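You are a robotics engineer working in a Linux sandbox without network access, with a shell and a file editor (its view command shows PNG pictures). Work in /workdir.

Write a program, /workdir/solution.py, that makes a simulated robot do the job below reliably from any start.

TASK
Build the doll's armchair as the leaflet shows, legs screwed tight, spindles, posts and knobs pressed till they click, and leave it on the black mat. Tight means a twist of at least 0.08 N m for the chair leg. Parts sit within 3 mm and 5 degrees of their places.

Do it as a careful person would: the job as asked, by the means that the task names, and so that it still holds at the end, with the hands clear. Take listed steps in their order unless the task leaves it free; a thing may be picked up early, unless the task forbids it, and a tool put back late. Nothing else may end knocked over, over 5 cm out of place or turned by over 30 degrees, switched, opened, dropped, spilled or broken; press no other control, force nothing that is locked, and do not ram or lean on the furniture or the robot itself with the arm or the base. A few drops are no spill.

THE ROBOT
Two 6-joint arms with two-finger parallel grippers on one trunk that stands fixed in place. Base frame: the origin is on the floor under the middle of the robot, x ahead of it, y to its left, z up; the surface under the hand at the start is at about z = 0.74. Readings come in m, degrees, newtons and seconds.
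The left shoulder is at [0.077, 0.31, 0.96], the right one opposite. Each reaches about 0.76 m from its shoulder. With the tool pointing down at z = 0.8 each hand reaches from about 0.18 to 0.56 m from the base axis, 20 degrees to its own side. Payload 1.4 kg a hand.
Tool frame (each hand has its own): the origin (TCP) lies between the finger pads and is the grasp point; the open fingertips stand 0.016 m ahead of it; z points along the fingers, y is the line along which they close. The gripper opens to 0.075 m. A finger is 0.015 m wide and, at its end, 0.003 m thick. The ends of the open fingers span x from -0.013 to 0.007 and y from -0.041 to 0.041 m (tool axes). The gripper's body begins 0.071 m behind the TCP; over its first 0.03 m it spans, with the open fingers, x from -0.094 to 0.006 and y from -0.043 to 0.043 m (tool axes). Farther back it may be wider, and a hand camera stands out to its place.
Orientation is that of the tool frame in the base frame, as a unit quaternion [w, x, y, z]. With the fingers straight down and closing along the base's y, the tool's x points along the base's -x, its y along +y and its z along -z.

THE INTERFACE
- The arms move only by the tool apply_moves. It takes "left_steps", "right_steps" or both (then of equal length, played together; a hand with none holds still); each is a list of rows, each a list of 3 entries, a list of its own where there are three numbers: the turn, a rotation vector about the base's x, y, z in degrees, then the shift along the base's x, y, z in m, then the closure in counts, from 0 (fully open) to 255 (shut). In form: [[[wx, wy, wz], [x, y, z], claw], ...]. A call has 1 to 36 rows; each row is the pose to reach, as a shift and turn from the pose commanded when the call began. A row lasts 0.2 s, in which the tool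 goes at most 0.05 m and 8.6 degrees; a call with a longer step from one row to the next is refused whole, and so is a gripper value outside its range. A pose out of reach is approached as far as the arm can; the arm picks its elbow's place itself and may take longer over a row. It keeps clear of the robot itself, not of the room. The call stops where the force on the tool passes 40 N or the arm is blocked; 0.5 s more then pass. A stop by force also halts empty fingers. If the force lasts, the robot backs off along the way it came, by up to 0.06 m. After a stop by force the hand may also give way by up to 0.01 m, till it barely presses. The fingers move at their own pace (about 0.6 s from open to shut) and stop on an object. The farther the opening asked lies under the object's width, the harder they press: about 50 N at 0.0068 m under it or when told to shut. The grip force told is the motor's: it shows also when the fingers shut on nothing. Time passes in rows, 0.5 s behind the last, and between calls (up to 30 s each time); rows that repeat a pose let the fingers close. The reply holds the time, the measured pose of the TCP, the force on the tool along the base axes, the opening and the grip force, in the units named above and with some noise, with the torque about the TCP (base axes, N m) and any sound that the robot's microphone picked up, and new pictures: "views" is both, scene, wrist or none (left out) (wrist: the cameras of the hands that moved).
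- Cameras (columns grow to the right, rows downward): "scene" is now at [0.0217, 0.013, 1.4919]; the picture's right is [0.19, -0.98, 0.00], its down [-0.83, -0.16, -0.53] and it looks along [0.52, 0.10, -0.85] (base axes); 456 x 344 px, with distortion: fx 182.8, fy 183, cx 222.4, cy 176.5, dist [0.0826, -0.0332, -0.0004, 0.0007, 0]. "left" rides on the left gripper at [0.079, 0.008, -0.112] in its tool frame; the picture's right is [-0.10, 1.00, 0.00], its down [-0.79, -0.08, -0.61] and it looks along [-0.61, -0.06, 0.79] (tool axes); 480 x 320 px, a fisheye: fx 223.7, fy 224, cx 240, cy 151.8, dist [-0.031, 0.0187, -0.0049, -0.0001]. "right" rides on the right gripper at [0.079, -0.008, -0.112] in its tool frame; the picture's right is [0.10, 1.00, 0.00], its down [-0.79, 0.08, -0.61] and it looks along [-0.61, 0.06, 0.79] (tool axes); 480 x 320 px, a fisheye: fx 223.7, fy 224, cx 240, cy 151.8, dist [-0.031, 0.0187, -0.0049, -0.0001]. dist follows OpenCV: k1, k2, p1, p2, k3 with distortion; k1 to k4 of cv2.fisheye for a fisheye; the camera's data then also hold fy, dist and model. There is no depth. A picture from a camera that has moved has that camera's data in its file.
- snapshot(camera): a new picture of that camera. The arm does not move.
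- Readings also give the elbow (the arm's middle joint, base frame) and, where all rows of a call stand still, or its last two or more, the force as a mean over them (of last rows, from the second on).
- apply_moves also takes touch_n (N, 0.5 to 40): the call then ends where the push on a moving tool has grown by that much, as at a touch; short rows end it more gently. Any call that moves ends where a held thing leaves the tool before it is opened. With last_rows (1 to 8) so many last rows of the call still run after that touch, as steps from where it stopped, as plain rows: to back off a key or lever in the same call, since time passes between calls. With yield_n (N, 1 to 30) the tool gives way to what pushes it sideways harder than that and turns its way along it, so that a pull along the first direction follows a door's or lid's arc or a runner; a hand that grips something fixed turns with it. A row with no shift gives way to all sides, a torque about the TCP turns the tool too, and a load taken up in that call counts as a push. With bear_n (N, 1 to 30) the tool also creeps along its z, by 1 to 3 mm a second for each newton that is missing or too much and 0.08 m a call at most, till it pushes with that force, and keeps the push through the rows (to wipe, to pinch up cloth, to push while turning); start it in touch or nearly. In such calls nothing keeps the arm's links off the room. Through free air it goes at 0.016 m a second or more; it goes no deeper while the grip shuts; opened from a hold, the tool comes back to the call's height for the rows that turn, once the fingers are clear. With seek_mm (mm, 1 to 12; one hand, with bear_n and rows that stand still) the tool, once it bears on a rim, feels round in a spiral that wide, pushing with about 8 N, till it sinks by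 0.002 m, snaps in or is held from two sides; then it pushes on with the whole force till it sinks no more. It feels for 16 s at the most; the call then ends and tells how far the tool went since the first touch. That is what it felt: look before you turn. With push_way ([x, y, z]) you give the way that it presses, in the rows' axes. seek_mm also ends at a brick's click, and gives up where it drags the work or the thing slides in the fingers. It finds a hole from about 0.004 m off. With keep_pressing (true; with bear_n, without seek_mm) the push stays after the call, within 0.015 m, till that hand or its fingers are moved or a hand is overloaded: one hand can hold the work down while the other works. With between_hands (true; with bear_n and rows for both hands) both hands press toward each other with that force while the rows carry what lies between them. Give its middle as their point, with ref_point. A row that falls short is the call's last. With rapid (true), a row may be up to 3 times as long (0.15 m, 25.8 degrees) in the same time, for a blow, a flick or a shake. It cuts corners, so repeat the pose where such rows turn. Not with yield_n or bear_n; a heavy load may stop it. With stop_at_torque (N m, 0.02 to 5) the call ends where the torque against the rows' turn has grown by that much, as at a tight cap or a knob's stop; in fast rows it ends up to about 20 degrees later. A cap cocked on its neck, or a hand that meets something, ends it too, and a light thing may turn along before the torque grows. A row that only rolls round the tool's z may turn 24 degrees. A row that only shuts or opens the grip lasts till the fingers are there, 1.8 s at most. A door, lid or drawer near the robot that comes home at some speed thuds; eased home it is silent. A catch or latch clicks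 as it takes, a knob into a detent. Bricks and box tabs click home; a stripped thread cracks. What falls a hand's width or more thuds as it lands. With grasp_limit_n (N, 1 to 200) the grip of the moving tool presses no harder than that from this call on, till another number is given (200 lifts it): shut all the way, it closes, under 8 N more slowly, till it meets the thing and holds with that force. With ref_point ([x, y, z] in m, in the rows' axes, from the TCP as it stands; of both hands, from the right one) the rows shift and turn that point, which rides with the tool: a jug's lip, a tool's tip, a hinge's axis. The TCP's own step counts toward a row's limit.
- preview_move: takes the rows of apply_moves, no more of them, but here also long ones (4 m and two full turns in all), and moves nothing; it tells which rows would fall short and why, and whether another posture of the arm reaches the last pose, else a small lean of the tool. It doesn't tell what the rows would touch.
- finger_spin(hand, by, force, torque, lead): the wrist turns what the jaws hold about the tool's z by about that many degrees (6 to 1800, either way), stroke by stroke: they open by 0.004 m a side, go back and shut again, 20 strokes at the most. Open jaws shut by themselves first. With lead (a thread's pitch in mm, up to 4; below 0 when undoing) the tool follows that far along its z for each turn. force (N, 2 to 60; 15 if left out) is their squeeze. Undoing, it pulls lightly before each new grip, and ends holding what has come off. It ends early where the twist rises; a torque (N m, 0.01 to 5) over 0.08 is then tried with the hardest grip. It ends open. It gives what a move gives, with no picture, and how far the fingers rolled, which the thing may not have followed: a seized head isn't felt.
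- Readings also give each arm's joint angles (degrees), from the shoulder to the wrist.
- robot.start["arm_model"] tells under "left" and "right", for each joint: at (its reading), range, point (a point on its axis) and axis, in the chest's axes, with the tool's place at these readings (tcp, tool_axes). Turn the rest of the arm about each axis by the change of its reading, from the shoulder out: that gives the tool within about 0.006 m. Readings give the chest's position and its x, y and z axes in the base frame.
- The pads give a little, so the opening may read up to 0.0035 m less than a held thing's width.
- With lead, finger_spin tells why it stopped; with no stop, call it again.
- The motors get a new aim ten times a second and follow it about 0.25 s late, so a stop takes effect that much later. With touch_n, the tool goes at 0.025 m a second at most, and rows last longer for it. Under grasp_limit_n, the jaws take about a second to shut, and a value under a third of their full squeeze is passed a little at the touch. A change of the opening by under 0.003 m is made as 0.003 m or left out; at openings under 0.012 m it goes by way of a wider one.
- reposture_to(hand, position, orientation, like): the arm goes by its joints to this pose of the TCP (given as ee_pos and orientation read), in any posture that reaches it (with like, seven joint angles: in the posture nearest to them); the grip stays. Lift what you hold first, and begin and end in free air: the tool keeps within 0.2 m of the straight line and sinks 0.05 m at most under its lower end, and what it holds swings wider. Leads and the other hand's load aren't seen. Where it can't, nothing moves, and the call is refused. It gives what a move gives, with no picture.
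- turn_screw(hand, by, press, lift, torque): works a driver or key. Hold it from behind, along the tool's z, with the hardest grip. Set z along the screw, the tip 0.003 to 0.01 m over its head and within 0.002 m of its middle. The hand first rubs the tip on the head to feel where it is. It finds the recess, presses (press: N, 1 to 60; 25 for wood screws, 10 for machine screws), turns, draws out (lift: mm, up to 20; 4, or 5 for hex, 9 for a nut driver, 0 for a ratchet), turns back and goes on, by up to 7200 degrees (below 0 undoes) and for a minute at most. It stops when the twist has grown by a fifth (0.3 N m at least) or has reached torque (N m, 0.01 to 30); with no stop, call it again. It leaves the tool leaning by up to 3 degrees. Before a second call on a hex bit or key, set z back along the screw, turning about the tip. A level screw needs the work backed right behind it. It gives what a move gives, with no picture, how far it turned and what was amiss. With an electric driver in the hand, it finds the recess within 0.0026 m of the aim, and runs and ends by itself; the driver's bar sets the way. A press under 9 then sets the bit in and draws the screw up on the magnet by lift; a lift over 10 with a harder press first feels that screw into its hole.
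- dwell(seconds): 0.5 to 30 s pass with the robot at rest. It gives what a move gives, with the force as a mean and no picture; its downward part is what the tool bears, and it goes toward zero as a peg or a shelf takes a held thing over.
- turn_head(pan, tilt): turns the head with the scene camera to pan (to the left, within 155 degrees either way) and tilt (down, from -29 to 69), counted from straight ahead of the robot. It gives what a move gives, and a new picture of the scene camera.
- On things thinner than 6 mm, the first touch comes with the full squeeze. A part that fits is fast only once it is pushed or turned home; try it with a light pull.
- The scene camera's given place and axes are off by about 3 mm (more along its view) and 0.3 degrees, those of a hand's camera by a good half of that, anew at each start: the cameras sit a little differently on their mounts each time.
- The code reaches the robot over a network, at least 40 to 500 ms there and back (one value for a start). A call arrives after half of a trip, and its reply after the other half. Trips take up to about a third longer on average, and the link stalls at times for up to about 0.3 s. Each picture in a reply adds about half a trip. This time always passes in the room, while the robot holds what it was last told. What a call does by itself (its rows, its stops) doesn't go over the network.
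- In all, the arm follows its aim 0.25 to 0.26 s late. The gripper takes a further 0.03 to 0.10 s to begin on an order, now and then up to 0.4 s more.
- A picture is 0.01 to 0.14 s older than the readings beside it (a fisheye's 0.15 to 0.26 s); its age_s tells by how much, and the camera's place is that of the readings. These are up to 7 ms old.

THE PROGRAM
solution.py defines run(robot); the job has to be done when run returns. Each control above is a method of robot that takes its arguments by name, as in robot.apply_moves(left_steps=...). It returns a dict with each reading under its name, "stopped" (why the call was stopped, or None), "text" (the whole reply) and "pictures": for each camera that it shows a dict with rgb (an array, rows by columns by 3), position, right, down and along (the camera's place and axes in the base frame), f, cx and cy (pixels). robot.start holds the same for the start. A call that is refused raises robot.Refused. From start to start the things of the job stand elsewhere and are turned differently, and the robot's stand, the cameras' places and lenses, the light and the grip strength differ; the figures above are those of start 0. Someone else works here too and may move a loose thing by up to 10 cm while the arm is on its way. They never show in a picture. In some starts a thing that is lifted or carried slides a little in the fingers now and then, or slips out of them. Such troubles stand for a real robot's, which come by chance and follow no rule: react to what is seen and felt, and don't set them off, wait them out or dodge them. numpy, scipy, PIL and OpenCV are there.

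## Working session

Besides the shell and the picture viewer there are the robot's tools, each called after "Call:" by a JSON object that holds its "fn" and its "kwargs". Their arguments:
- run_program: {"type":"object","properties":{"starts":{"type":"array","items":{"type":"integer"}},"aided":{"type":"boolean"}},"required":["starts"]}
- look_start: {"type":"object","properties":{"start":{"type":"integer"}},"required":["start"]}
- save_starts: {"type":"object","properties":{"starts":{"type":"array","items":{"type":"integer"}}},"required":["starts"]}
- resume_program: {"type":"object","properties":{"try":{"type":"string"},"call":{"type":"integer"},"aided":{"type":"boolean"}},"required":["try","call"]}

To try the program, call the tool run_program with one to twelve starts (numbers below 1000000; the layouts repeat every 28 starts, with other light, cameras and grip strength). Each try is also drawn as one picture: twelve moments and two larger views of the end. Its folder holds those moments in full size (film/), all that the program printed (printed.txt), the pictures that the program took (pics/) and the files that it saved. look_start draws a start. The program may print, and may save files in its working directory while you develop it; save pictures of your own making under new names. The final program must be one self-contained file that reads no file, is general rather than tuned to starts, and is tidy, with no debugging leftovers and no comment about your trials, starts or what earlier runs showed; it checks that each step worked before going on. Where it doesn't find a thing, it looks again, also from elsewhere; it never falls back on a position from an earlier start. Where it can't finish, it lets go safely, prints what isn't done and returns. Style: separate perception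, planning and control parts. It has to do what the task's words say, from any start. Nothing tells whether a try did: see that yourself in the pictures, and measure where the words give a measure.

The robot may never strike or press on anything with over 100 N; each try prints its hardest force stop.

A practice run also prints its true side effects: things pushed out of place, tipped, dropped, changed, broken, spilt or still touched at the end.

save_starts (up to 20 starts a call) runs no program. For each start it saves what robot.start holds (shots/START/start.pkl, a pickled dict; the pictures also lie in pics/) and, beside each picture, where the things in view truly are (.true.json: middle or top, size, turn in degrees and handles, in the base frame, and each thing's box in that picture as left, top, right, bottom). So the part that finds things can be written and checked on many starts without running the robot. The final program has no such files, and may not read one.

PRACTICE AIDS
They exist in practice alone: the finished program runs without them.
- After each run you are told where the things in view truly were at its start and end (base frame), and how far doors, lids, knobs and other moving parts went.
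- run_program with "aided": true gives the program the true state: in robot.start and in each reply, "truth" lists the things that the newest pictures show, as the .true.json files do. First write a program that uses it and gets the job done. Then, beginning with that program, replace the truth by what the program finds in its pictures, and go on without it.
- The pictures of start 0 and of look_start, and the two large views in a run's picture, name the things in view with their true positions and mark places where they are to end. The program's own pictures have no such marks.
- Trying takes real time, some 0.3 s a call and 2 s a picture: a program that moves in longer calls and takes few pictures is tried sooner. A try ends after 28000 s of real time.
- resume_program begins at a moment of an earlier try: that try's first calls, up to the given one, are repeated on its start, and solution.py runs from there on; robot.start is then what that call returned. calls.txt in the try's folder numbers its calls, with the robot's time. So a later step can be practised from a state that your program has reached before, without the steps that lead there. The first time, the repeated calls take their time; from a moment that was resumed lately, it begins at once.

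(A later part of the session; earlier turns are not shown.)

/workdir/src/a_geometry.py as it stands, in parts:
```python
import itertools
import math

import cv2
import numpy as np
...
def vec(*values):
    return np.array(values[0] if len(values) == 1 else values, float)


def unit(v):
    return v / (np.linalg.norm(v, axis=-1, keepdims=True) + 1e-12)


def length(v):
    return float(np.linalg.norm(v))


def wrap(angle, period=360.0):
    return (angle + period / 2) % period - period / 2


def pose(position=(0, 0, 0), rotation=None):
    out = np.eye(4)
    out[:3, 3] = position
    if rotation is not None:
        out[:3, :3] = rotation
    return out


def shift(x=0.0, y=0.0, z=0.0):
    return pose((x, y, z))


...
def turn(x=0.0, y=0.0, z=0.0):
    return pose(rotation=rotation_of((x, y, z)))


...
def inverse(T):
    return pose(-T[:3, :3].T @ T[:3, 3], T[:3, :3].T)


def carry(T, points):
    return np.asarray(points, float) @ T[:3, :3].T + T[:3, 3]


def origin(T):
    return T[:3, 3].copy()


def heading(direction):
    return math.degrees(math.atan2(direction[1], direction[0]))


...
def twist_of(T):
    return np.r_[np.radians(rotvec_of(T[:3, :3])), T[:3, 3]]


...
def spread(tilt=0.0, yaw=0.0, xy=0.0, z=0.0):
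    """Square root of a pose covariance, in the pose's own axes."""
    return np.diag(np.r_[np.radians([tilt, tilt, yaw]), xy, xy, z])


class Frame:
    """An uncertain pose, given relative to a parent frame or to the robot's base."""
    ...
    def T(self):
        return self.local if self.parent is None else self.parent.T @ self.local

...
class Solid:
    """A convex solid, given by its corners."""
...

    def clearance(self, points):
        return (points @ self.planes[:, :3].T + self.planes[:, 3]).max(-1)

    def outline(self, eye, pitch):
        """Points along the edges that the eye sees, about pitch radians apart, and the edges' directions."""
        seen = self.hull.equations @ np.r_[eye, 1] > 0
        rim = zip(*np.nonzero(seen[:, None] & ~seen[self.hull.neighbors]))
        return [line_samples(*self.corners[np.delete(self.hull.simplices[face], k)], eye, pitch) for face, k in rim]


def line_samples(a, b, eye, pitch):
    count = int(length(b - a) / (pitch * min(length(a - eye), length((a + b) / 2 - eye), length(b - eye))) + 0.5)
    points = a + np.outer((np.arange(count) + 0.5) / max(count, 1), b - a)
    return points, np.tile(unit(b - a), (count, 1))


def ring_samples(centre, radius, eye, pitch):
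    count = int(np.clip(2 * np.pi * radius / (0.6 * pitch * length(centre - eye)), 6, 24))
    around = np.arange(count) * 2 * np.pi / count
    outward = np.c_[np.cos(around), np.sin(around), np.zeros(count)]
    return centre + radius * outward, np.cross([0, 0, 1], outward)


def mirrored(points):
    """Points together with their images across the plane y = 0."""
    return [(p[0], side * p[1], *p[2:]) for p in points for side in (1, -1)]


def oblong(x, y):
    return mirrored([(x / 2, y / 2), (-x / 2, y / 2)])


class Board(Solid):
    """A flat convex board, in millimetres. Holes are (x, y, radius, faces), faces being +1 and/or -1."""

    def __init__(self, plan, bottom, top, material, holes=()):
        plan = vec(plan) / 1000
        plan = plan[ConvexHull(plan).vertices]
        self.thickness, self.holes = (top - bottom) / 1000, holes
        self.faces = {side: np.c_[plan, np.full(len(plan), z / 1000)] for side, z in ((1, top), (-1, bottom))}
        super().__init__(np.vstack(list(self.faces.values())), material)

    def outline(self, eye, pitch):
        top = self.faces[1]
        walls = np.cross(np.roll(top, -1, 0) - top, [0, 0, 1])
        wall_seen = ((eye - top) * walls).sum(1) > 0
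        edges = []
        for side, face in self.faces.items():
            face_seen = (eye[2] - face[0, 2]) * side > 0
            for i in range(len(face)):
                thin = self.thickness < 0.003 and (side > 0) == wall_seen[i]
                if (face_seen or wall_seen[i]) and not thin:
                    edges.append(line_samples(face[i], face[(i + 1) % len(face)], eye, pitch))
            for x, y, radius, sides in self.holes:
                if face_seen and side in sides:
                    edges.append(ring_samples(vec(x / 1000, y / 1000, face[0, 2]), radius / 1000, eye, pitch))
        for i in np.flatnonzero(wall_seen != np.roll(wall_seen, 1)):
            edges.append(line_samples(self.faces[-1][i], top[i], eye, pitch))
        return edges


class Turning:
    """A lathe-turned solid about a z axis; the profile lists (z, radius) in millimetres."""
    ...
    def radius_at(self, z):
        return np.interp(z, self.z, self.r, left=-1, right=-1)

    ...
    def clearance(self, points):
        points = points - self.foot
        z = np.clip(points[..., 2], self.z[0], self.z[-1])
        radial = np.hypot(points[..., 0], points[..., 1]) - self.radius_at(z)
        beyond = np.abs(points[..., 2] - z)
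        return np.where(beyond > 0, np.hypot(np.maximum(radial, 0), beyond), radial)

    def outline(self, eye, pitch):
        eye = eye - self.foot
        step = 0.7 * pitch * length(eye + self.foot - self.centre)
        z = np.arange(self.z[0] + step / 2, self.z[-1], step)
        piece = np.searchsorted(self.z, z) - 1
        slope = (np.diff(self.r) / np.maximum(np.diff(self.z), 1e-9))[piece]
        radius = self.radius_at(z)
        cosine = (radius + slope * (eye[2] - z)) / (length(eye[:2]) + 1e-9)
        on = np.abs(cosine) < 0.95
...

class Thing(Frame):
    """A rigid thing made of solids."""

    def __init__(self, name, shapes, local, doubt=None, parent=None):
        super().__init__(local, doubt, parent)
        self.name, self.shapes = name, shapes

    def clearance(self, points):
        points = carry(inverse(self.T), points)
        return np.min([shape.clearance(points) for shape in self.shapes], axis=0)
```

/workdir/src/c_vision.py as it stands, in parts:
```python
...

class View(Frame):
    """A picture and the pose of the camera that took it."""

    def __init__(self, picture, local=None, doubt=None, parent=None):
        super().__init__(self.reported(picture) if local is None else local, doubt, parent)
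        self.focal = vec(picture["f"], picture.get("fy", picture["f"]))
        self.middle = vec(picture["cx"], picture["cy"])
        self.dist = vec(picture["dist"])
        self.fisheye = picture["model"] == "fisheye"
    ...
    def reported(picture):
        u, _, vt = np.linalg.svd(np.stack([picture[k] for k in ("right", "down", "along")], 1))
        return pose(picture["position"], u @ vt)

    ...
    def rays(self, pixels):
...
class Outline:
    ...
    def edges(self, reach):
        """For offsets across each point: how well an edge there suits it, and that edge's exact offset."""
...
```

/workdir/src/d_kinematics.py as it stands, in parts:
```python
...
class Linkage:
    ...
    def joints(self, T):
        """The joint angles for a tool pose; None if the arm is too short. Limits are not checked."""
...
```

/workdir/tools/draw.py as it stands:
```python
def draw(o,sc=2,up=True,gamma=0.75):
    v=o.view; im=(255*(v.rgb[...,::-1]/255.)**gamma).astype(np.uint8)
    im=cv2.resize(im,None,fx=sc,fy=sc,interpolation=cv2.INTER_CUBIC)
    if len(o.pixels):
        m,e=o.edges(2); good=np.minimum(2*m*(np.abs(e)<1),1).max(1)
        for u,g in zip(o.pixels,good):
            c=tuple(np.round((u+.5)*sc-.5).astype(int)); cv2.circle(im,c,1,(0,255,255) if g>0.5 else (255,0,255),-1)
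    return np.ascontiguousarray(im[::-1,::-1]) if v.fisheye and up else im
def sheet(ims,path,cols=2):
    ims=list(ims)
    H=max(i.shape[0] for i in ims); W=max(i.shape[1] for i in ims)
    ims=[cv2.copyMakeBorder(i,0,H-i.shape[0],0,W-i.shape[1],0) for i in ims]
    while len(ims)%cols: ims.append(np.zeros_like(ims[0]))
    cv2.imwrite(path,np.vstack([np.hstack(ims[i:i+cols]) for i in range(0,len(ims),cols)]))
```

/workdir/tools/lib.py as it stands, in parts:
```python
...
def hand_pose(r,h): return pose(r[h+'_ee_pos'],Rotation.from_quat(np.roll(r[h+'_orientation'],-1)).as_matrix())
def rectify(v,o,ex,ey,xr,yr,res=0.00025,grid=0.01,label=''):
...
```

View /workdir/view/a.png

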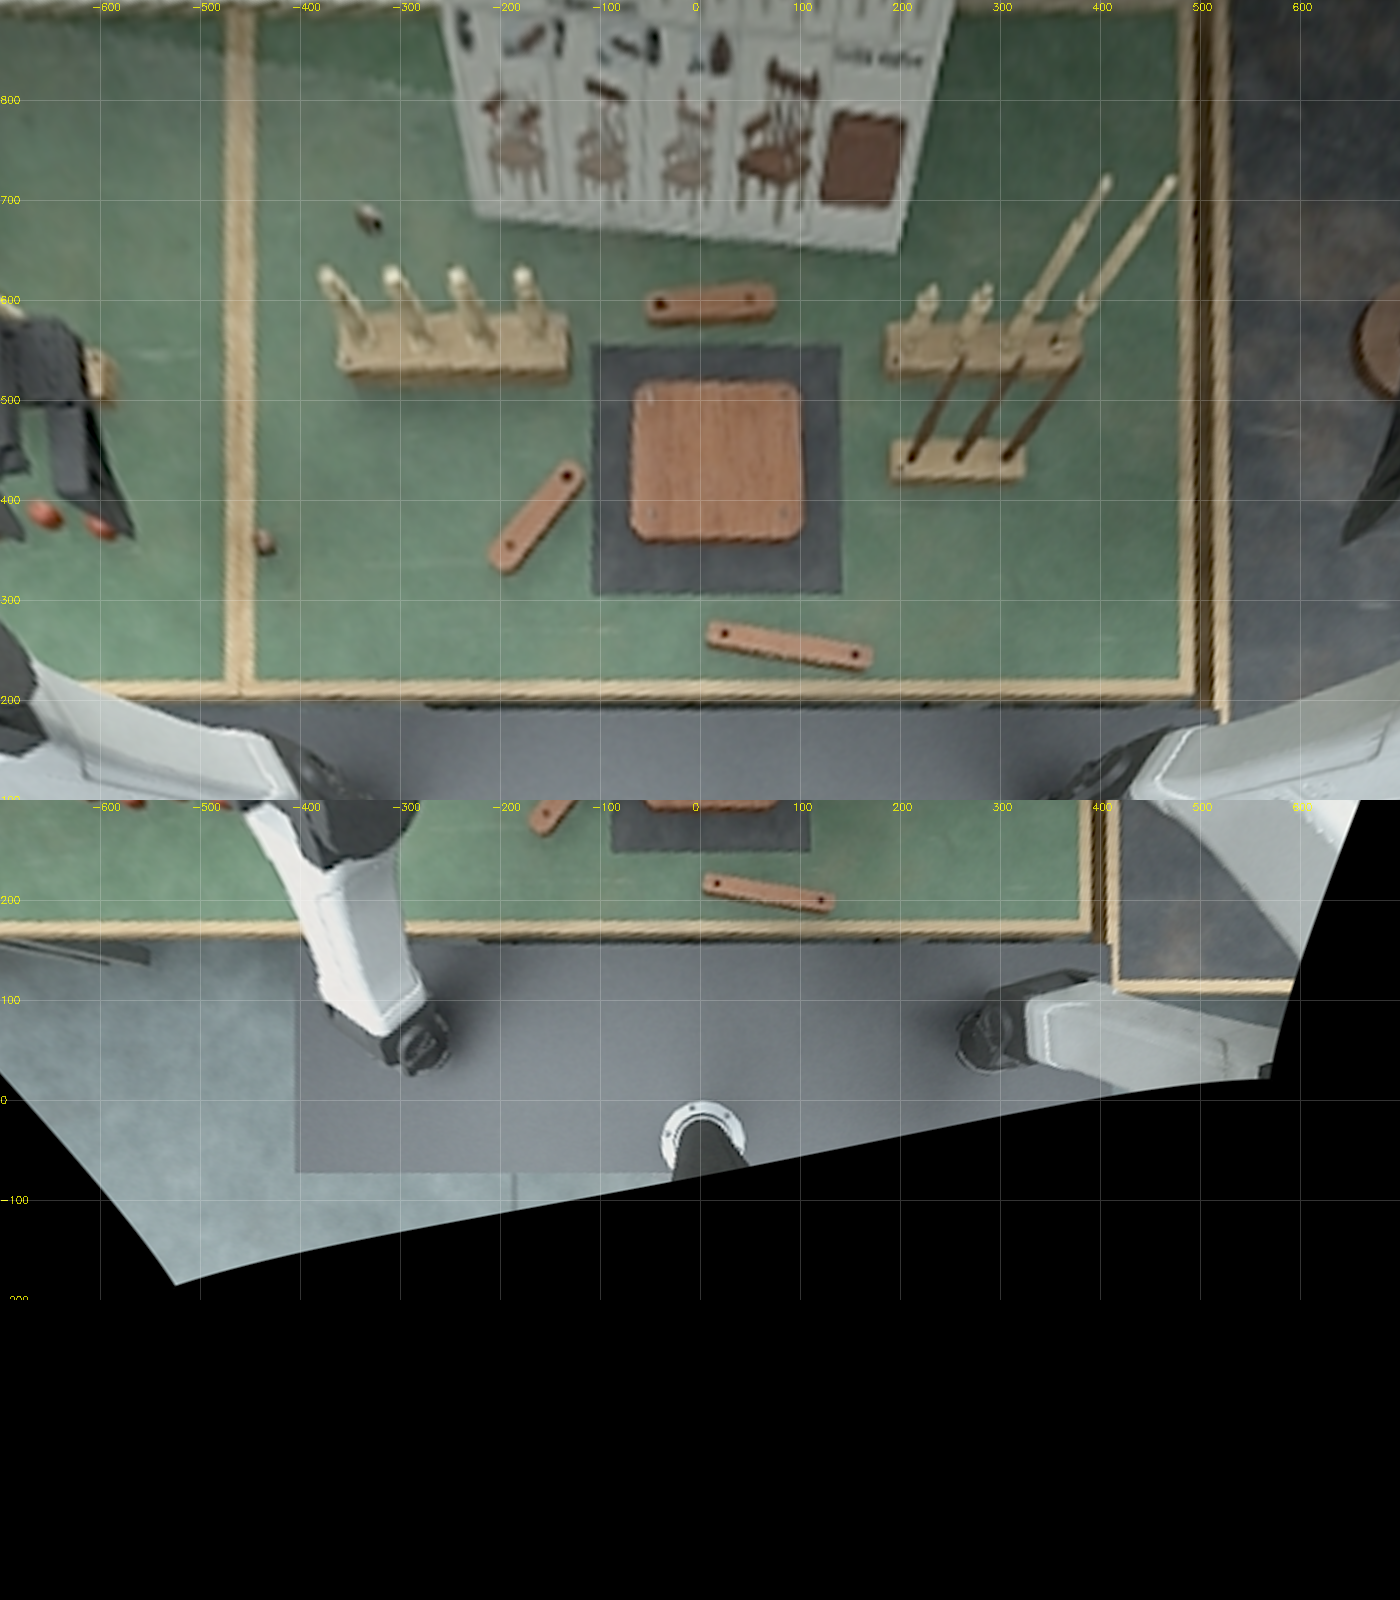

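```bash
cd /workdir && cat > t8.py <<'E'
exec(open('tools/lib.py').read())
PIXEL_ORIGIN=-0.5
import json
ims=[]
for s in range(28):
    st=pickle.load(open(f'shots/{s}/start.pkl','rb'))
    t=json.load(open(f'shots/{s}/pics/000_scene.true.json'))['things']
    m=[x for x in t if x['name']=='black mat'][0]['top']
    v=View(st['pictures']['scene'])
    ims.append(rectify(v,(m[0],m[1],.74),(0,-1,0),(1,0,0),(-.52,.52),(-0.28,.48),0.0021,0.2,f'{s} {m[0]} {m[1]}'))
sheet(ims[:16],'view/a.png',4); sheet(ims[16:],'view/b.png',4)
E
python3 t8.py
```

```text
(no output)
```

View /workdir/view/a.png

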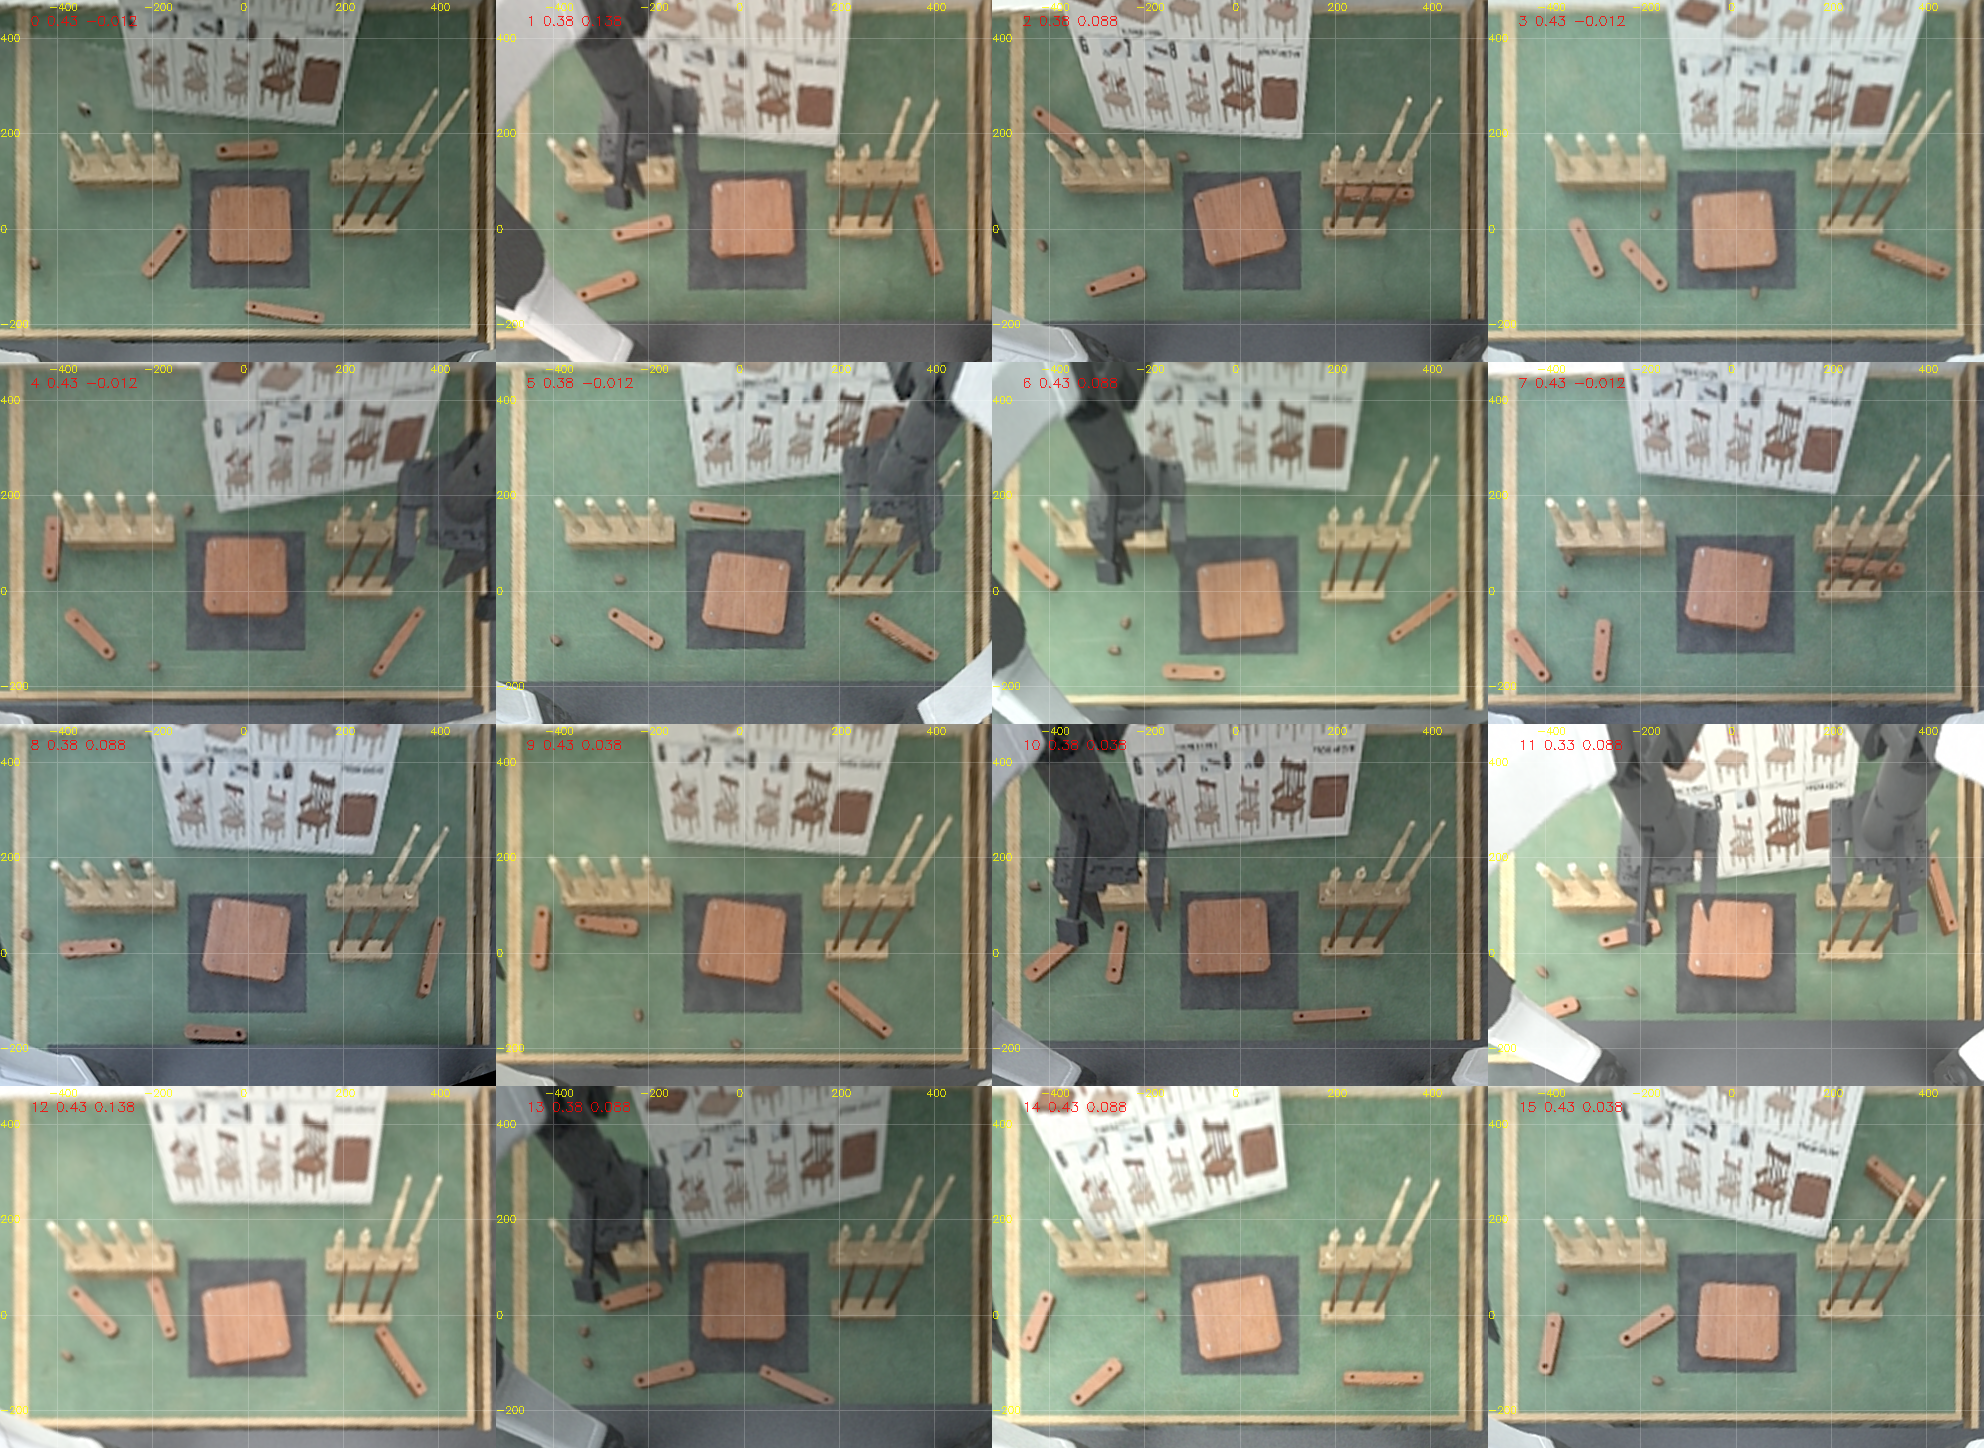

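```bash
cd /workdir && python3 - <<'E'
exec(open('tools/lib.py').read())
for s in range(28):
    st=pickle.load(open(f'shots/{s}/start.pkl','rb'))
    print(s,st['left_ee_pos'],st['right_ee_pos'],st['head pan, tilt'],st['chest position'],st['left_gripper_width'],Linkage('left').joints(hand_pose(st,'left')).round(0))
print(st.keys()); print(st['arm_model']['left'])
E
python3 tools/crop.py view/a.png 8 3 runs/004_start0/pics/005_left.png:400,40,450,85 runs/004_start0/pics/002_left.png:365,35,410,80 runs/005_start0/pics/083_left.png:255,110,300,150;  ls runs/004_start0/pics/*left.png
```

```text
0 [0.2725, 0.4511, 0.9619] [0.2554, -0.4785, 0.9868] [10.9, 58.0] [0.0003, -0.0001, 0.96] 0.075 [ 30.   6. 103.  71.   1.  30.]
1 [0.3313, 0.2142, 0.963] [0.2896, -0.4246, 0.9603] [8.0, 61.4] [-0.0001, 0.0, 0.96] 0.0751 [-15.  12.  96.  72.  -0. -15.]
2 [0.2579, 0.4679, 0.9621] [0.2685, -0.4583, 0.9626] [7.2, 68.0] [0.0003, -0.0001, 0.9601] 0.0751 [ 34.   5. 104.  71.   1.  34.]
3 [0.2927, 0.4178, 0.9627] [0.2272, -0.5033, 0.9616] [-6.5, 59.0] [0.0, -0.0, 0.9599] 0.075 [ 23.   6. 102.  72.   1.  23.]
4 [0.2905, 0.4186, 0.961] [0.3016, -0.2494, 1.0107] [0.1, 60.5] [0.0001, -0.0, 0.96] 0.075 [ 23.   6. 103.  71.   1.  23.]
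5 [0.2821, 0.4282, 1.0022] [0.3383, -0.2034, 0.9631] [-6.6, 51.2] [0.0, 0.0001, 0.9599] 0.075 [25.  6. 94. 81.  1. 26.]
6 [0.349, 0.1833, 0.9639] [0.2672, -0.4547, 0.9986] [2.3, 60.3] [0.0, -0.0003, 0.9601] 0.075 [-19.  17.  88.  74.  -0. -19.]
7 [0.2804, 0.4377, 1.0029] [0.2452, -0.4894, 0.962] [5.1, 65.8] [-0.0001, 0.0001, 0.9599] 0.0749 [27.  5. 94. 80.  0. 27.]
8 [0.2579, 0.4681, 0.9621] [0.2663, -0.4563, 0.961] [19.2, 53.0] [0.0001, -0.0001, 0.9601] 0.0751 [ 34.   5. 104.  71.   1.  34.]
9 [0.2795, 0.4361, 0.9606] [0.2431, -0.4858, 0.9893] [12.6, 57.8] [-0.0001, -0.0001, 0.96] 0.0749 [ 27.   5. 103.  71.   1.  27.]
10 [0.2878, 0.1685, 1.0187] [0.2701, -0.4526, 0.9611] [3.4, 58.0] [-0.0, 0.0001, 0.96] 0.075 [-26.   7.  89.  84.  -1. -25.]
11 [0.2989, 0.1488, 0.9633] [0.3089, -0.1256, 0.9638] [12.1, 64.4] [-0.0001, 0.0, 0.9599] 0.075 [-28.  10.  97.  72.  -0. -28.]
12 [0.2226, 0.5028, 1.0064] [0.2906, -0.4141, 0.9613] [23.9, 67.6] [0.0001, -0.0002, 0.9599] 0.0751 [44.  4. 95. 81.  0. 44.]
13 [0.3277, 0.2209, 0.9625] [0.2892, -0.4248, 0.9618] [4.2, 64.1] [0.0001, 0.0, 0.96] 0.075 [-14.  11.  97.  72.   0. -14.]
14 [0.2566, 0.4699, 0.9606] [0.2679, -0.4548, 0.9622] [9.9, 57.4] [0.0, -0.0, 0.9599] 0.075 [ 35.   5. 104.  71.   1.  35.]
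15 [0.2757, 0.4446, 0.9613] [0.2487, -0.4802, 0.9607] [8.2, 55.1] [-0.0, 0.0, 0.9602] 0.075 [ 29.   6. 103.  72.   1.  29.]
16 [0.2827, 0.4337, 1.0019] [0.24, -0.4881, 1.0002] [5.5, 61.4] [-0.0001, 0.0001, 0.96] 0.0749 [26.  6. 94. 80.  1. 26.]
17 [0.2956, 0.4069, 0.9602] [0.2133, -0.5023, 1.0278] [-3.4, 59.1] [0.0001, -0.0002, 0.9599] 0.075 [ 21.   6. 103.  71.   0.  20.]
18 [0.2722, 0.4487, 0.9612] [0.2517, -0.4776, 1.0206] [14.8, 62.7] [-0.0001, -0.0001, 0.9599] 0.075 [ 30.   6. 103.  72.   1.  30.]
19 [0.3093, 0.1215, 0.9639] [0.3161, -0.104, 0.9638] [8.8, 64.5] [-0.0, 0.0001, 0.9602] 0.075 [-31.  15.  91.  74.  -0. -31.]
20 [0.2837, 0.4342, 0.9615] [0.2398, -0.4928, 0.9625] [1.1, 56.7] [0.0001, -0.0003, 0.9601] 0.0749 [ 26.   6. 102.  72.   1.  26.]
21 [0.3112, 0.1217, 0.9635] [0.2457, -0.4843, 0.9623] [9.0, 61.6] [0.0, -0.0, 0.96] 0.0749 [-31.  16.  90.  74.  -0. -31.]
22 [0.3347, 0.2485, 0.9859] [0.2845, -0.4269, 0.9947] [11.9, 63.7] [0.0, -0.0001, 0.9599] 0.075 [-9. 11. 91. 78. -0. -9.]
23 [0.3309, 0.2132, 0.9981] [0.28, -0.4429, 0.9611] [8.8, 61.2] [0.0001, -0.0002, 0.9601] 0.075 [-15.  12.  87.  81.  -0. -15.]
24 [0.2899, 0.4139, 0.9607] [0.2219, -0.4996, 1.0219] [7.8, 66.8] [0.0, -0.0, 0.96] 0.075 [ 22.   6. 103.  72.   1.  22.]
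25 [0.3449, 0.1927, 0.9631] [0.2848, -0.4308, 0.9998] [13.9, 64.3] [0.0, -0.0, 0.9601] 0.0749 [-18.  16.  90.  73.  -0. -18.]
26 [0.2723, 0.4498, 1.0162] [0.2531, -0.4767, 0.9623] [1.6, 66.0] [-0.0, 0.0001, 0.9602] 0.075 [30.  5. 91. 84.  1. 30.]
27 [0.295, 0.4072, 0.9624] [0.2192, -0.5085, 0.9625] [3.5, 66.6] [0.0001, -0.0001, 0.9601] 0.0751 [ 21.   6. 102.  72.   1.  21.]
dict_keys(['stopped', 'text', 'time_s', 'left_ee_pos', 'left_orientation', 'left_wrist_force', 'left_ft_torque', 'left_gripper_width', 'left_finger_force', 'left_joint angles', 'left_elbow', 'right_ee_pos', 'right_orientation', 'right_wrist_force', 'right_ft_torque', 'right_gripper_width', 'right_finger_force', 'right_joint angles', 'right_elbow', 'chest position', 'chest axes', 'head pan, tilt', 'pictures', 'arm_model'])
{'at': [-20.69, 6.17, 0.0, 102.13, 71.9, 90.63, -20.61], 'range': [[-148.0, 173.0], [-88.0, 118.0], [0.0, 0.0], [2.0, 175.0], [-88.0, 88.0], [2.0, 178.0], [-118.0, 118.0]], 'point': [[0.06, 0.3, -0.0409], [0.0787, 0.307, 0.0], [0.0787, 0.307, 0.0], [0.1053, 0.3171, 0.2625], [0.3405, 0.4059, 0.2425], [0.3772, 0.4198, 0.1684], [0.34, 0.4062, 0.1332]], 'axis': [[0.0, 0.0, -1.0], [-0.3533, 0.9355, 0.0], [0.0, 0.0, 0.0], [-0.3533, 0.9355, 0.0], [-0.3533, 0.9355, 0.0], [0.9355, 0.3533, -0.0035], [0.0072, -0.009, 0.9999]], 'slides': [False, False, False, False, False, False, False], 'tcp': [0.2951, 0.4073, 0.0025], 'tool_axes': [[-1.0, -0.0013, 0.0072], [-0.0013, 1.0, 0.009], [-0.0072, 0.009, -0.9999]]}
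runs/004_start0/pics/000_left.png
runs/004_start0/pics/001_left.png
runs/004_start0/pics/002_left.png
runs/004_start0/pics/004_left.png
runs/004_start0/pics/005_left.png
runs/004_start0/pics/006_left.png
runs/004_start0/pics/008_left.png
runs/004_start0/pics/009_left.png
runs/004_start0/pics/010_left.png
runs/004_start0/pics/012_left.png
runs/004_start0/pics/013_left.png
runs/004_start0/pics/014_left.png
runs/004_start0/pics/016_left.png
runs/004_start0/pics/017_left.png
runs/004_start0/pics/018_left.png
```

View /workdir/view/a.png

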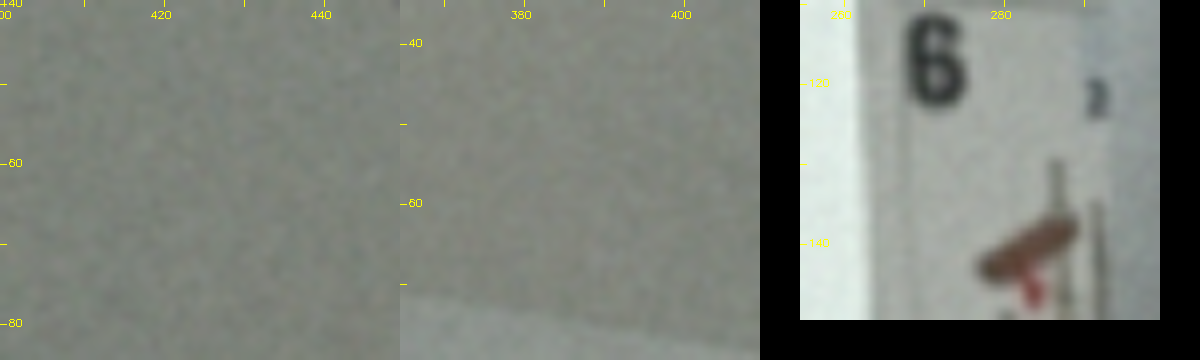

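```bash
cd /workdir && mkdir -p old && cp -r src tools t*.py old/ && python3 - <<'E'
s=open('src/a_geometry.py').read()
s=s.replace("import itertools\nimport math\n","import itertools\nimport math\nfrom functools import cached_property\n")
s=s.replace('''    return pose(-T[:3, :3].T @ T[:3, 3], T[:3, :3].T)


def carry(T, points):
    return np.asarray(points, float) @ T[:3, :3].T + T[:3, 3]


def origin(T):
    return T[:3, 3].copy()
''','''    return np.linalg.inv(T)


def carry(T, points):
    """Points moved by a pose, or by each of a stack of poses."""
    return np.asarray(points, float) @ T[..., :3, :3].swapaxes(-1, -2) + (T[:3, 3] if T.ndim == 2 else T[..., None, :3, 3])


def origin(T):
    return T[..., :3, 3].copy()
''')
s=s.replace('''    def clearance(self, points):
        return (points @ self.planes[:, :3].T + self.planes[:, 3]).max(-1)
''','''    def clearance(self, points):
        return (points @ self.planes[:, :3].T + self.planes[:, 3]).max(-1)

    @cached_property
    def probes(self):
        """Balls (x, y, z, radius) that stand for the solid in tests for collisions."""
        pitch = max(0.005, self.radius / 6)
        points = [self.corners]
        for a, b, c in self.corners[self.hull.simplices]:
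            n = int(2 * max(length(b - a), length(c - a)) / pitch) + 1
            points.append([a + (b - a) * i / n + (c - a) * j / n for i in range(n + 1) for j in range(n + 1 - i)])
        points = np.vstack(points)
        kept = np.unique(np.round(points / pitch), axis=0, return_index=True)[1]
        points = points[np.union1d(kept, np.arange(len(self.corners)))]
        return np.c_[points, np.zeros(len(points))]
''')
s=s.replace('''    """A flat convex board, in millimetres. Holes are (x, y, radius, faces), faces being +1 and/or -1."""

    def __init__(self, plan, bottom, top, material, holes=()):''','''    """A flat convex board, in millimetres."""

    def __init__(self, plan, bottom, top, material):''')
s=s.replace("self.thickness, self.holes = (top - bottom) / 1000, holes","self.thickness = (top - bottom) / 1000")
s=s.replace('''            for x, y, radius, sides in self.holes:
                if face_seen and side in sides:
                    edges.append(ring_samples(vec(x / 1000, y / 1000, face[0, 2]), radius / 1000, eye, pitch))
''','')
s=s.replace('''        return np.where(beyond > 0, np.hypot(np.maximum(radial, 0), beyond), radial)
''','''        return np.where(beyond > 0, np.hypot(np.maximum(radial, 0), beyond), radial)

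    @cached_property
    def probes(self):
        z = np.linspace(self.z[0], self.z[-1], int((self.z[-1] - self.z[0]) / 0.004) + 2)
        radii = np.minimum(self.radius_at(z), np.minimum(z - z[0], z[-1] - z) + 0.001)
        rims = [(self.r[end] * math.cos(a), self.r[end] * math.sin(a), self.z[end], 0)
                for end in (0, -1) for a in np.arange(8) * np.pi / 4]
        return np.vstack([np.c_[0 * z, 0 * z, z, radii], rims]) + np.r_[self.foot, 0]
''')
s=s[:s.index("class Thing(Frame):")]+'''class Hole:
    """The mouth of a hole in a face that looks up (side +1) or down (side -1), in millimetres."""

    material = "hole"
    probes = np.zeros((0, 4))

    def __init__(self, x, y, z, radius, side):
        self.centre, self.radius, self.side = vec(x, y, z + 0.02 * side) / 1000, radius / 1000, side

    def range_along(self, eye, rays):
        ranges = (self.centre[2] - eye[2]) / np.where(np.abs(rays[:, 2]) < 1e-9, 1e-9, rays[:, 2])
        inside = np.linalg.norm(eye + rays * ranges[:, None] - self.centre, axis=1) < self.radius
        return np.where(inside & (ranges > 0), ranges, np.inf)

    def outline(self, eye, pitch):
        faces_eye = unit(eye - self.centre)[2] * self.side > 0.25
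        return [ring_samples(self.centre, self.radius, eye, pitch)] if faces_eye else []


class Thing(Frame):
    """A rigid thing made of solids."""

    def __init__(self, name, shapes, local, doubt=None, parent=None):
        super().__init__(local, doubt, parent)
        self.name, self.shapes = name, shapes

    @property
    def probes(self):
        return np.vstack([shape.probes for shape in self.shapes])

    def clearance(self, points):
        points = carry(inverse(self.T), points)
        return np.min([shape.clearance(points) for shape in self.shapes if len(shape.probes)], axis=0)


def carry_probes(T, probes):
    centres = carry(T, probes[:, :3])
    return np.concatenate([centres, np.broadcast_to(probes[:, 3:], centres.shape[:-1] + (1,))], -1)
'''
open('src/a_geometry.py','w').write(s)
E
cat > src/d_kinematics.py <<'E'


# ======================================================================================
# The arms' kinematics. Joints: base yaw, shoulder, elbow, wrist pitch, wrist yaw, roll.
# ======================================================================================

UPPER_ARM = 0.264
FOREARM = (0.245, 0.060)
WRIST_LINK = 0.074
WRIST_IN_TOOL = vec(-0.044, 0, -0.1663)
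TOOL_AT_REST = np.array([[0.0, 0, 1], [0, 1, 0], [-1, 0, 0]])
JOINT_AXES = (2, 1, 1, 1, 2, 0)
JOINT_LIMITS = vec([(-100, 100), (-88, 118), (2, 175), (-88, 88), (-88, 88), (-118, 118)])


def tool_pose(position, bearing=0.0, lean=0.0, roll=0.0):
    """A tool pose that leans from straight down towards a bearing, and is then rolled about its own z."""
    return pose(position) @ turn(z=bearing) @ turn(y=180 - lean) @ turn(z=roll)


def turns(axis, angles):
    """A stack of turns about one axis."""
    out = np.tile(np.eye(4), np.shape(angles) + (1, 1))
    i, j = (axis + 1) % 3, (axis + 2) % 3
    out[..., i, i] = out[..., j, j] = np.cos(np.radians(angles))
    out[..., j, i] = np.sin(np.radians(angles))
    out[..., i, j] = -out[..., j, i]
    return out


def leeway(q):
    """How many degrees the joints keep from their limits, and the arm from being stretched out."""
    free = np.minimum(q - JOINT_LIMITS[:, 0], JOINT_LIMITS[:, 1] - q).min(-1)
    return np.nan_to_num(np.minimum(free, (q[..., 2] - 24) / 2), nan=-90)


class Linkage:
    """One arm. Its methods take single poses or joint vectors as well as stacks of them."""

    def __init__(self, side):
        self.sign = 1 if side == "left" else -1
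        self.foot = vec(0.06, 0.3 * self.sign, 0.96)
        self.offsets = [pose(self.foot), shift(0.02), shift(z=UPPER_ARM) @ turn(y=-90),
                        shift(FOREARM[0], 0, FOREARM[1]), shift(WRIST_LINK), np.eye(4)]
        self.flange = pose(rotation=TOOL_AT_REST) @ pose(-WRIST_IN_TOOL)

    def links(self, q):
        """The frames at the six joints, and at the tool."""
        steps = [offset @ turns(axis, q[..., i]) for i, (offset, axis) in enumerate(zip(self.offsets, JOINT_AXES))]
        return list(itertools.accumulate(steps + [self.flange], np.matmul))

    def tool(self, q):
        return self.links(q)[-1]

    def jacobian(self, q):
        """The tool's turn and shift, in base axes, for a radian of each joint."""
        links = self.links(q)
        axes = np.array([link[:3, k] for link, k in zip(links, JOINT_AXES)])
        levers = origin(links[-1]) - np.array([origin(link) for link in links[:6]])
        return np.vstack([axes.T, np.cross(axes, levers).T])

    def joints(self, T):
        """The joint angles for a tool pose; not a number if the arm is too short. Limits are not checked."""
        wrist = T[..., :3, :3] @ WRIST_IN_TOOL + origin(T) - self.foot
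        base = np.arctan2(wrist[..., 1], wrist[..., 0])
        hand = turns(2, -np.degrees(base))[..., :3, :3] @ T[..., :3, :3] @ TOOL_AT_REST.T
        pitch = np.pi / 2 + wrap(np.arctan2(-hand[..., 2, 0], hand[..., 0, 0]) - np.pi / 2, 2 * np.pi)
        out = np.hypot(wrist[..., 0], wrist[..., 1]) - 0.02 - WRIST_LINK * np.cos(pitch)
        up = wrist[..., 2] + WRIST_LINK * np.sin(pitch)
        forearm = math.hypot(*FOREARM)
        cosine = (out ** 2 + up ** 2 - UPPER_ARM ** 2 - forearm ** 2) / (2 * UPPER_ARM * forearm)
        bend = np.arccos(np.where(np.abs(cosine) < 1, cosine, np.nan))
        shoulder = np.arctan2(out, up) - np.arctan2(forearm * np.sin(bend), UPPER_ARM + forearm * np.cos(bend))
        elbow = bend + math.atan2(FOREARM[1], FOREARM[0])
        yaw, roll = np.arcsin(np.clip(hand[..., 1, 0], -1, 1)), np.arctan2(-hand[..., 1, 2], hand[..., 1, 1])
        return np.degrees(np.stack([base, shoulder, elbow, pitch - shoulder - elbow + np.pi / 2, yaw, roll], -1))
E
cat > src/b_models.py <<'E'


# ======================================================================================
# Models of the kit, the workplace and the hands. Shapes are in millimetres.
# Every part goes on along its own -z. The seat's origin is the middle of its top; x runs to its back.
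# ======================================================================================

TABLE = 0.74
MAT_TOP = TABLE + 0.002
MAT_SIDE = 0.25
BENCH_SPAN = vec([(-0.212, -0.461), (0.455, 0.461)])

TINTS = {"bench": (0, 0), "mat": (0.18, -0.22), "border": (0.36, 0.1), "rack": (0.41, 0.13), "paper": (0.24, -0.17),
         "maple": (0.36, 0.1), "cherry": (0.63, 0.11), "walnut": (0.52, 0.17), "robot": (0.19, -0.16),
         "steel": (0.23, -0.18)}


def millimetres(*values):
    return vec(*values) / 1000


def through(x, y, bottom, top, radius):
    return [Hole(x, y, top, radius, 1), Hole(x, y, bottom, radius, -1)]


STUDS = mirrored([(-55.5, 64), (58.5, 64)])
SPINDLE_HOLES = [(58, 32), (58, 0), (58, -32)]
TALL_POST_HOLES = mirrored([(58, 64)])
SHORT_POST_HOLES = mirrored([(-33, 64)])
POST_FOOT = [(0, 5), (12, 5), (12.01, 9), (16, 9), (18, 8), (28, 8), (36, 9.1), (44, 8.6), (56, 6.4), (62, 8.5), (66, 9)]

SHAPES = {
    "seat": [Board(mirrored([(-75, 71.5), (-63.3, 84), (64.6, 80), (75, 69.6)]), -18, 0, "cherry")]
    + [Turning([(-29, 2), (-18, 2)], "steel", (x, y, 0)) for x, y in STUDS],
    "leg": [Turning([(0, 12), (18, 11.6), (20, 11.6), (24, 6.6), (28, 9.8), (30, 10.4), (33, 6.6), (42, 9.6), (52, 11.7),
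                     (60, 11.9), (72, 9.8), (83, 7.4), (86, 9.2), (100, 6.6)], "maple")],
    "spindle": [Turning([(0, 4), (12, 4.9), (22, 5.9), (28, 4.5), (45, 6.1), (60, 6.6), (72, 6.1), (90, 4.3), (97, 5.4),
                         (104, 4.5), (125, 3.8), (143, 3.3), (156, 2.8)], "walnut")],
    "tall post": [Turning(POST_FOOT + [(66.01, 6), (146, 6), (146.01, 4), (184, 4)], "maple")],
    "short post": [Turning(POST_FOOT + [(66.01, 4), (82, 4)], "maple")],
    "arm": [Board(mirrored([(-64.6, 8), (-55.6, 15.3), (57.6, 12.6), (64.6, 7.5)]), 0, 14, "cherry")]
    + through(-41.5, 0, 0, 14, 4.3) + through(49.7, 0, 0, 14, 6.3),
    "crest": [Board(mirrored([(-10, 76.3), (-6.3, 80), (6.3, 80), (10, 76.3)]), 0, 26, "cherry")]
    + through(0, 64, 0, 26, 4.3) + through(0, -64, 0, 26, 4.3),
    "knob": [Turning([(0, 6), (4, 8), (9, 8), (15, 5.5), (20, 1)], "walnut")],
}

# A rack: its middle from the mat's middle, its size, the height of the rods' feet, their pitch, and the rods.
RACKS = [((110, 256), (52, 221, 28), 6, 56, ["leg"] * 4),
         ((0, -235), (36, 128, 20), 8, 46, ["spindle"] * 3),
         ((110, -260), (44, 188, 20), 8, 48, ["tall post"] * 2 + ["short post"] * 2)]

MAT = [Board(oblong(250, 250), 0, 2, "mat")]
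BENCH = [Board(mirrored([(-212, 461), (455, 461)]), -1, 0, "bench")]
BENCH_BORDER = [Board(mirrored([(-227, 476), (470, 476)]), -30, -0.2, "border")]
LEAFLET = [Solid(millimetres(mirrored([(0, 210, 0), (100, 210, 275), (190, 210, 0)])), "paper")]
PEDESTAL = [Board(mirrored([(-70, 405), (157, 405)]), 600, 893, "robot"), Turning([(893, 40), (1450, 25)], "robot", (-40, 0, 0))]


def finger_shapes(side):
    """One finger, in the tool's axes, with its pad in the plane y = 0."""
    knuckle = [(5, -0.5, -8), (5, 6.9, -8), (-22, -0.5, -8), (-22, 6.9, -8)]
    root = [(x, y, -50.7) for x in (5, -65) for y in (3.3, 24.5)]
    tip = [(x, y, 16) for x in (5, -5.3) for y in (0, 2.9)] + [(-13.3, 0, 7.7), (-13.3, 3.9, 7.7)]
    carrier = [(x, y, z) for x in (5, -90) for y in (3.3, 25) for z in (-58, -71)]
    return [Solid(millimetres(corners) * (1, side, 1), "robot") for corners in (tip + knuckle, knuckle + root, root + carrier)]


FINGERS = {side: finger_shapes(side) for side in (1, -1)}
HOUSING = [Board(mirrored([(-94, 43), (6, 43)]), -92, -63, "robot"), Turning([(-200, 30), (-92, 30)], "robot", (-44, 0, 0))]
CAMERA = [Board(mirrored([(64, 22), (98, 22)]), -135, -100, "robot"), Board(mirrored([(-20, 12), (64, 12)]), -135, -112, "robot")]

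# Balls that cover the arm: for each link, (x, y, z, radius) in the link's own axes.
ARM_BALLS = {1: [(0, 0, z, 42) for z in (0, 50, 100, 150, 200, 264)],
             2: [(0, 0, 40, 48)] + [(x, 0, 60, 33) for x in (40, 80, 120, 160, 200)] + [(245, 0, 60, 42)],
             3: [(35, 0, 25, 40), (74, 0, 0, 36), (74, 0, 35, 38), (74, 0, 65, 38)]}
E
cat > tools/lib.py <<'E'
import pickle,time,glob,sys,os,json
for f in sorted(glob.glob('/workdir/src/*.py')): exec(compile(open(f).read(),f,'exec'))
exec(open('/workdir/tools/draw.py').read())
E
sed -n '4,$p' old/tools/lib.py >> tools/lib.py
python3 - <<'E'
s=open('/workdir/src/c_vision.py').read()
s=s.replace("class View(Frame):","PIXEL_ORIGIN = -0.5\nEDGE_NOISE = 1.0\n\n\nclass View(Frame):")
open('/workdir/src/c_vision.py','w').write(s)
E
cat > t9.py <<'E'
exec(open('tools/lib.py').read())
def station(x,y):
    M=shift(x,y,.74); th=[Thing('mat',MAT,M)]
    for (cx,cy),(w,l,h),foot,pitch,rods in RACKS:
        th.append(Thing('rack',[Board(oblong(w,l),0,h,'rack')],M@shift(cx/1e3,cy/1e3)))
        th+=[Thing(n,SHAPES[n],M@shift(cx/1e3,(cy+pitch*(i-(len(rods)-1)/2))/1e3,foot/1e3)) for i,n in enumerate(rods)]
    return M,th
P=dict(w=210,tx=100,tz=275,b0=-212,b1=455,bw=461,e0=-227)
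data=[]
for s,(lx,ly,la) in {0:(.672,.015,-5),2:(.58,.19,-3),3:(.6,-.15,0),7:(.66,-.02,-6),9:(.65,0,-4),12:(.66,.08,0),14:(.64,.23,14),15:(.62,.07,-12)}.items():
    st=pickle.load(open(f'shots/{s}/start.pkl','rb'))
    m=[x for x in json.load(open(f'shots/{s}/pics/000_scene.true.json'))['things'] if x['name']=='black mat'][0]['top']
    v=View(st['pictures']['scene'],doubt=spread(.4,.4,.003,.005)); M,th=station(*m[:2])
    lf=Frame(shift(lx,ly,.74)@turn(z=la),spread(0,3,.015,0)); data.append((v,lf,M,th,s))
def build(P):
    p=type('p',(),P); out=[]
    for v,lf,M,th,s in data:
        L=Thing('leaflet',[Solid(millimetres(mirrored([(0,p.w,0),(p.tx,p.w,p.tz),(p.tx+5,p.w,p.tz),(5,p.w,0)])),'paper')],np.eye(4),parent=lf)
        B=[Thing('b',[Board(mirrored([(p.b0,p.bw),(p.b1,p.bw)]),-1,0,'bench')],M),Thing('bb',[Board(mirrored([(p.e0,476),(470,476)]),-30,-.2,'border')],M)]
        ped=Thing('p',PEDESTAL,np.eye(4))
        out.append(([v,lf],(v,th+[L]+B[:1],th+[L,ped]+B)))
    return out
outs=calibrate(P,['w','tx','tz','b0','b1','bw'],build,5,sig=15)
for v,lf,M,th,s in data: print(s,(lf.position-origin(M)).round(3),round(heading(lf.T[:3,0]),1),twist_of(inverse(View.reported(pickle.load(open(f'shots/{s}/start.pkl','rb'))['pictures']['scene']))@v.T)*[57,57,57,1e3,1e3,1e3])
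sheet([draw(o,3)[200:800,200:1200] for o in outs[:4]],'view/a.png')
E
time python3 t9.py
```

```text
0 share 0.795 rms 0.629
1 share 0.784 rms 0.469
2 share 0.763 rms 0.373
3 share 0.728 rms 0.282
4 share 0.732 rms 0.274
w=211.89(0.53), tx=147.66(3.24), tz=254.18(2.14), b0=-210.88(0.23), b1=465.28(0.81), bw=464.13(0.27)
0 [0.237 0.031 0.   ] -5.2 [ 0.0029 -0.0978  0.0508 -2.7794 -0.352  -1.8568]
2 [0.21  0.085 0.   ] -3.8 [ 0.1179 -0.1655  0.1972 -0.8722 -2.1525 -6.584 ]
3 [ 0.175 -0.099  0.   ] 0.6 [ 0.0447  0.1008  0.1009 -2.7622 -1.0986 -1.5207]
7 [ 0.238 -0.002  0.   ] -6.7 [ 0.2694  0.1566  0.1379 -1.047  -2.1157 -3.9682]
9 [ 0.223 -0.048  0.   ] -4.6 [-0.1497  0.1906 -0.1322  0.4053 -2.4821 -0.356 ]
12 [ 0.246 -0.05   0.   ] -0.8 [ 0.1863  0.1448  0.0615  1.4332 -1.6248 -3.1652]
14 [0.214 0.106 0.   ] 15.0 [-0.2023  0.1194 -0.0487 -1.37   -4.2452 -4.1717]
15 [0.201 0.021 0.   ] -12.3 [-0.3794  0.0162 -0.0794 -3.0534 -3.5047 -6.8479]
real	0m7.057s
user	0m7.499s
sys	0m0.180s
```

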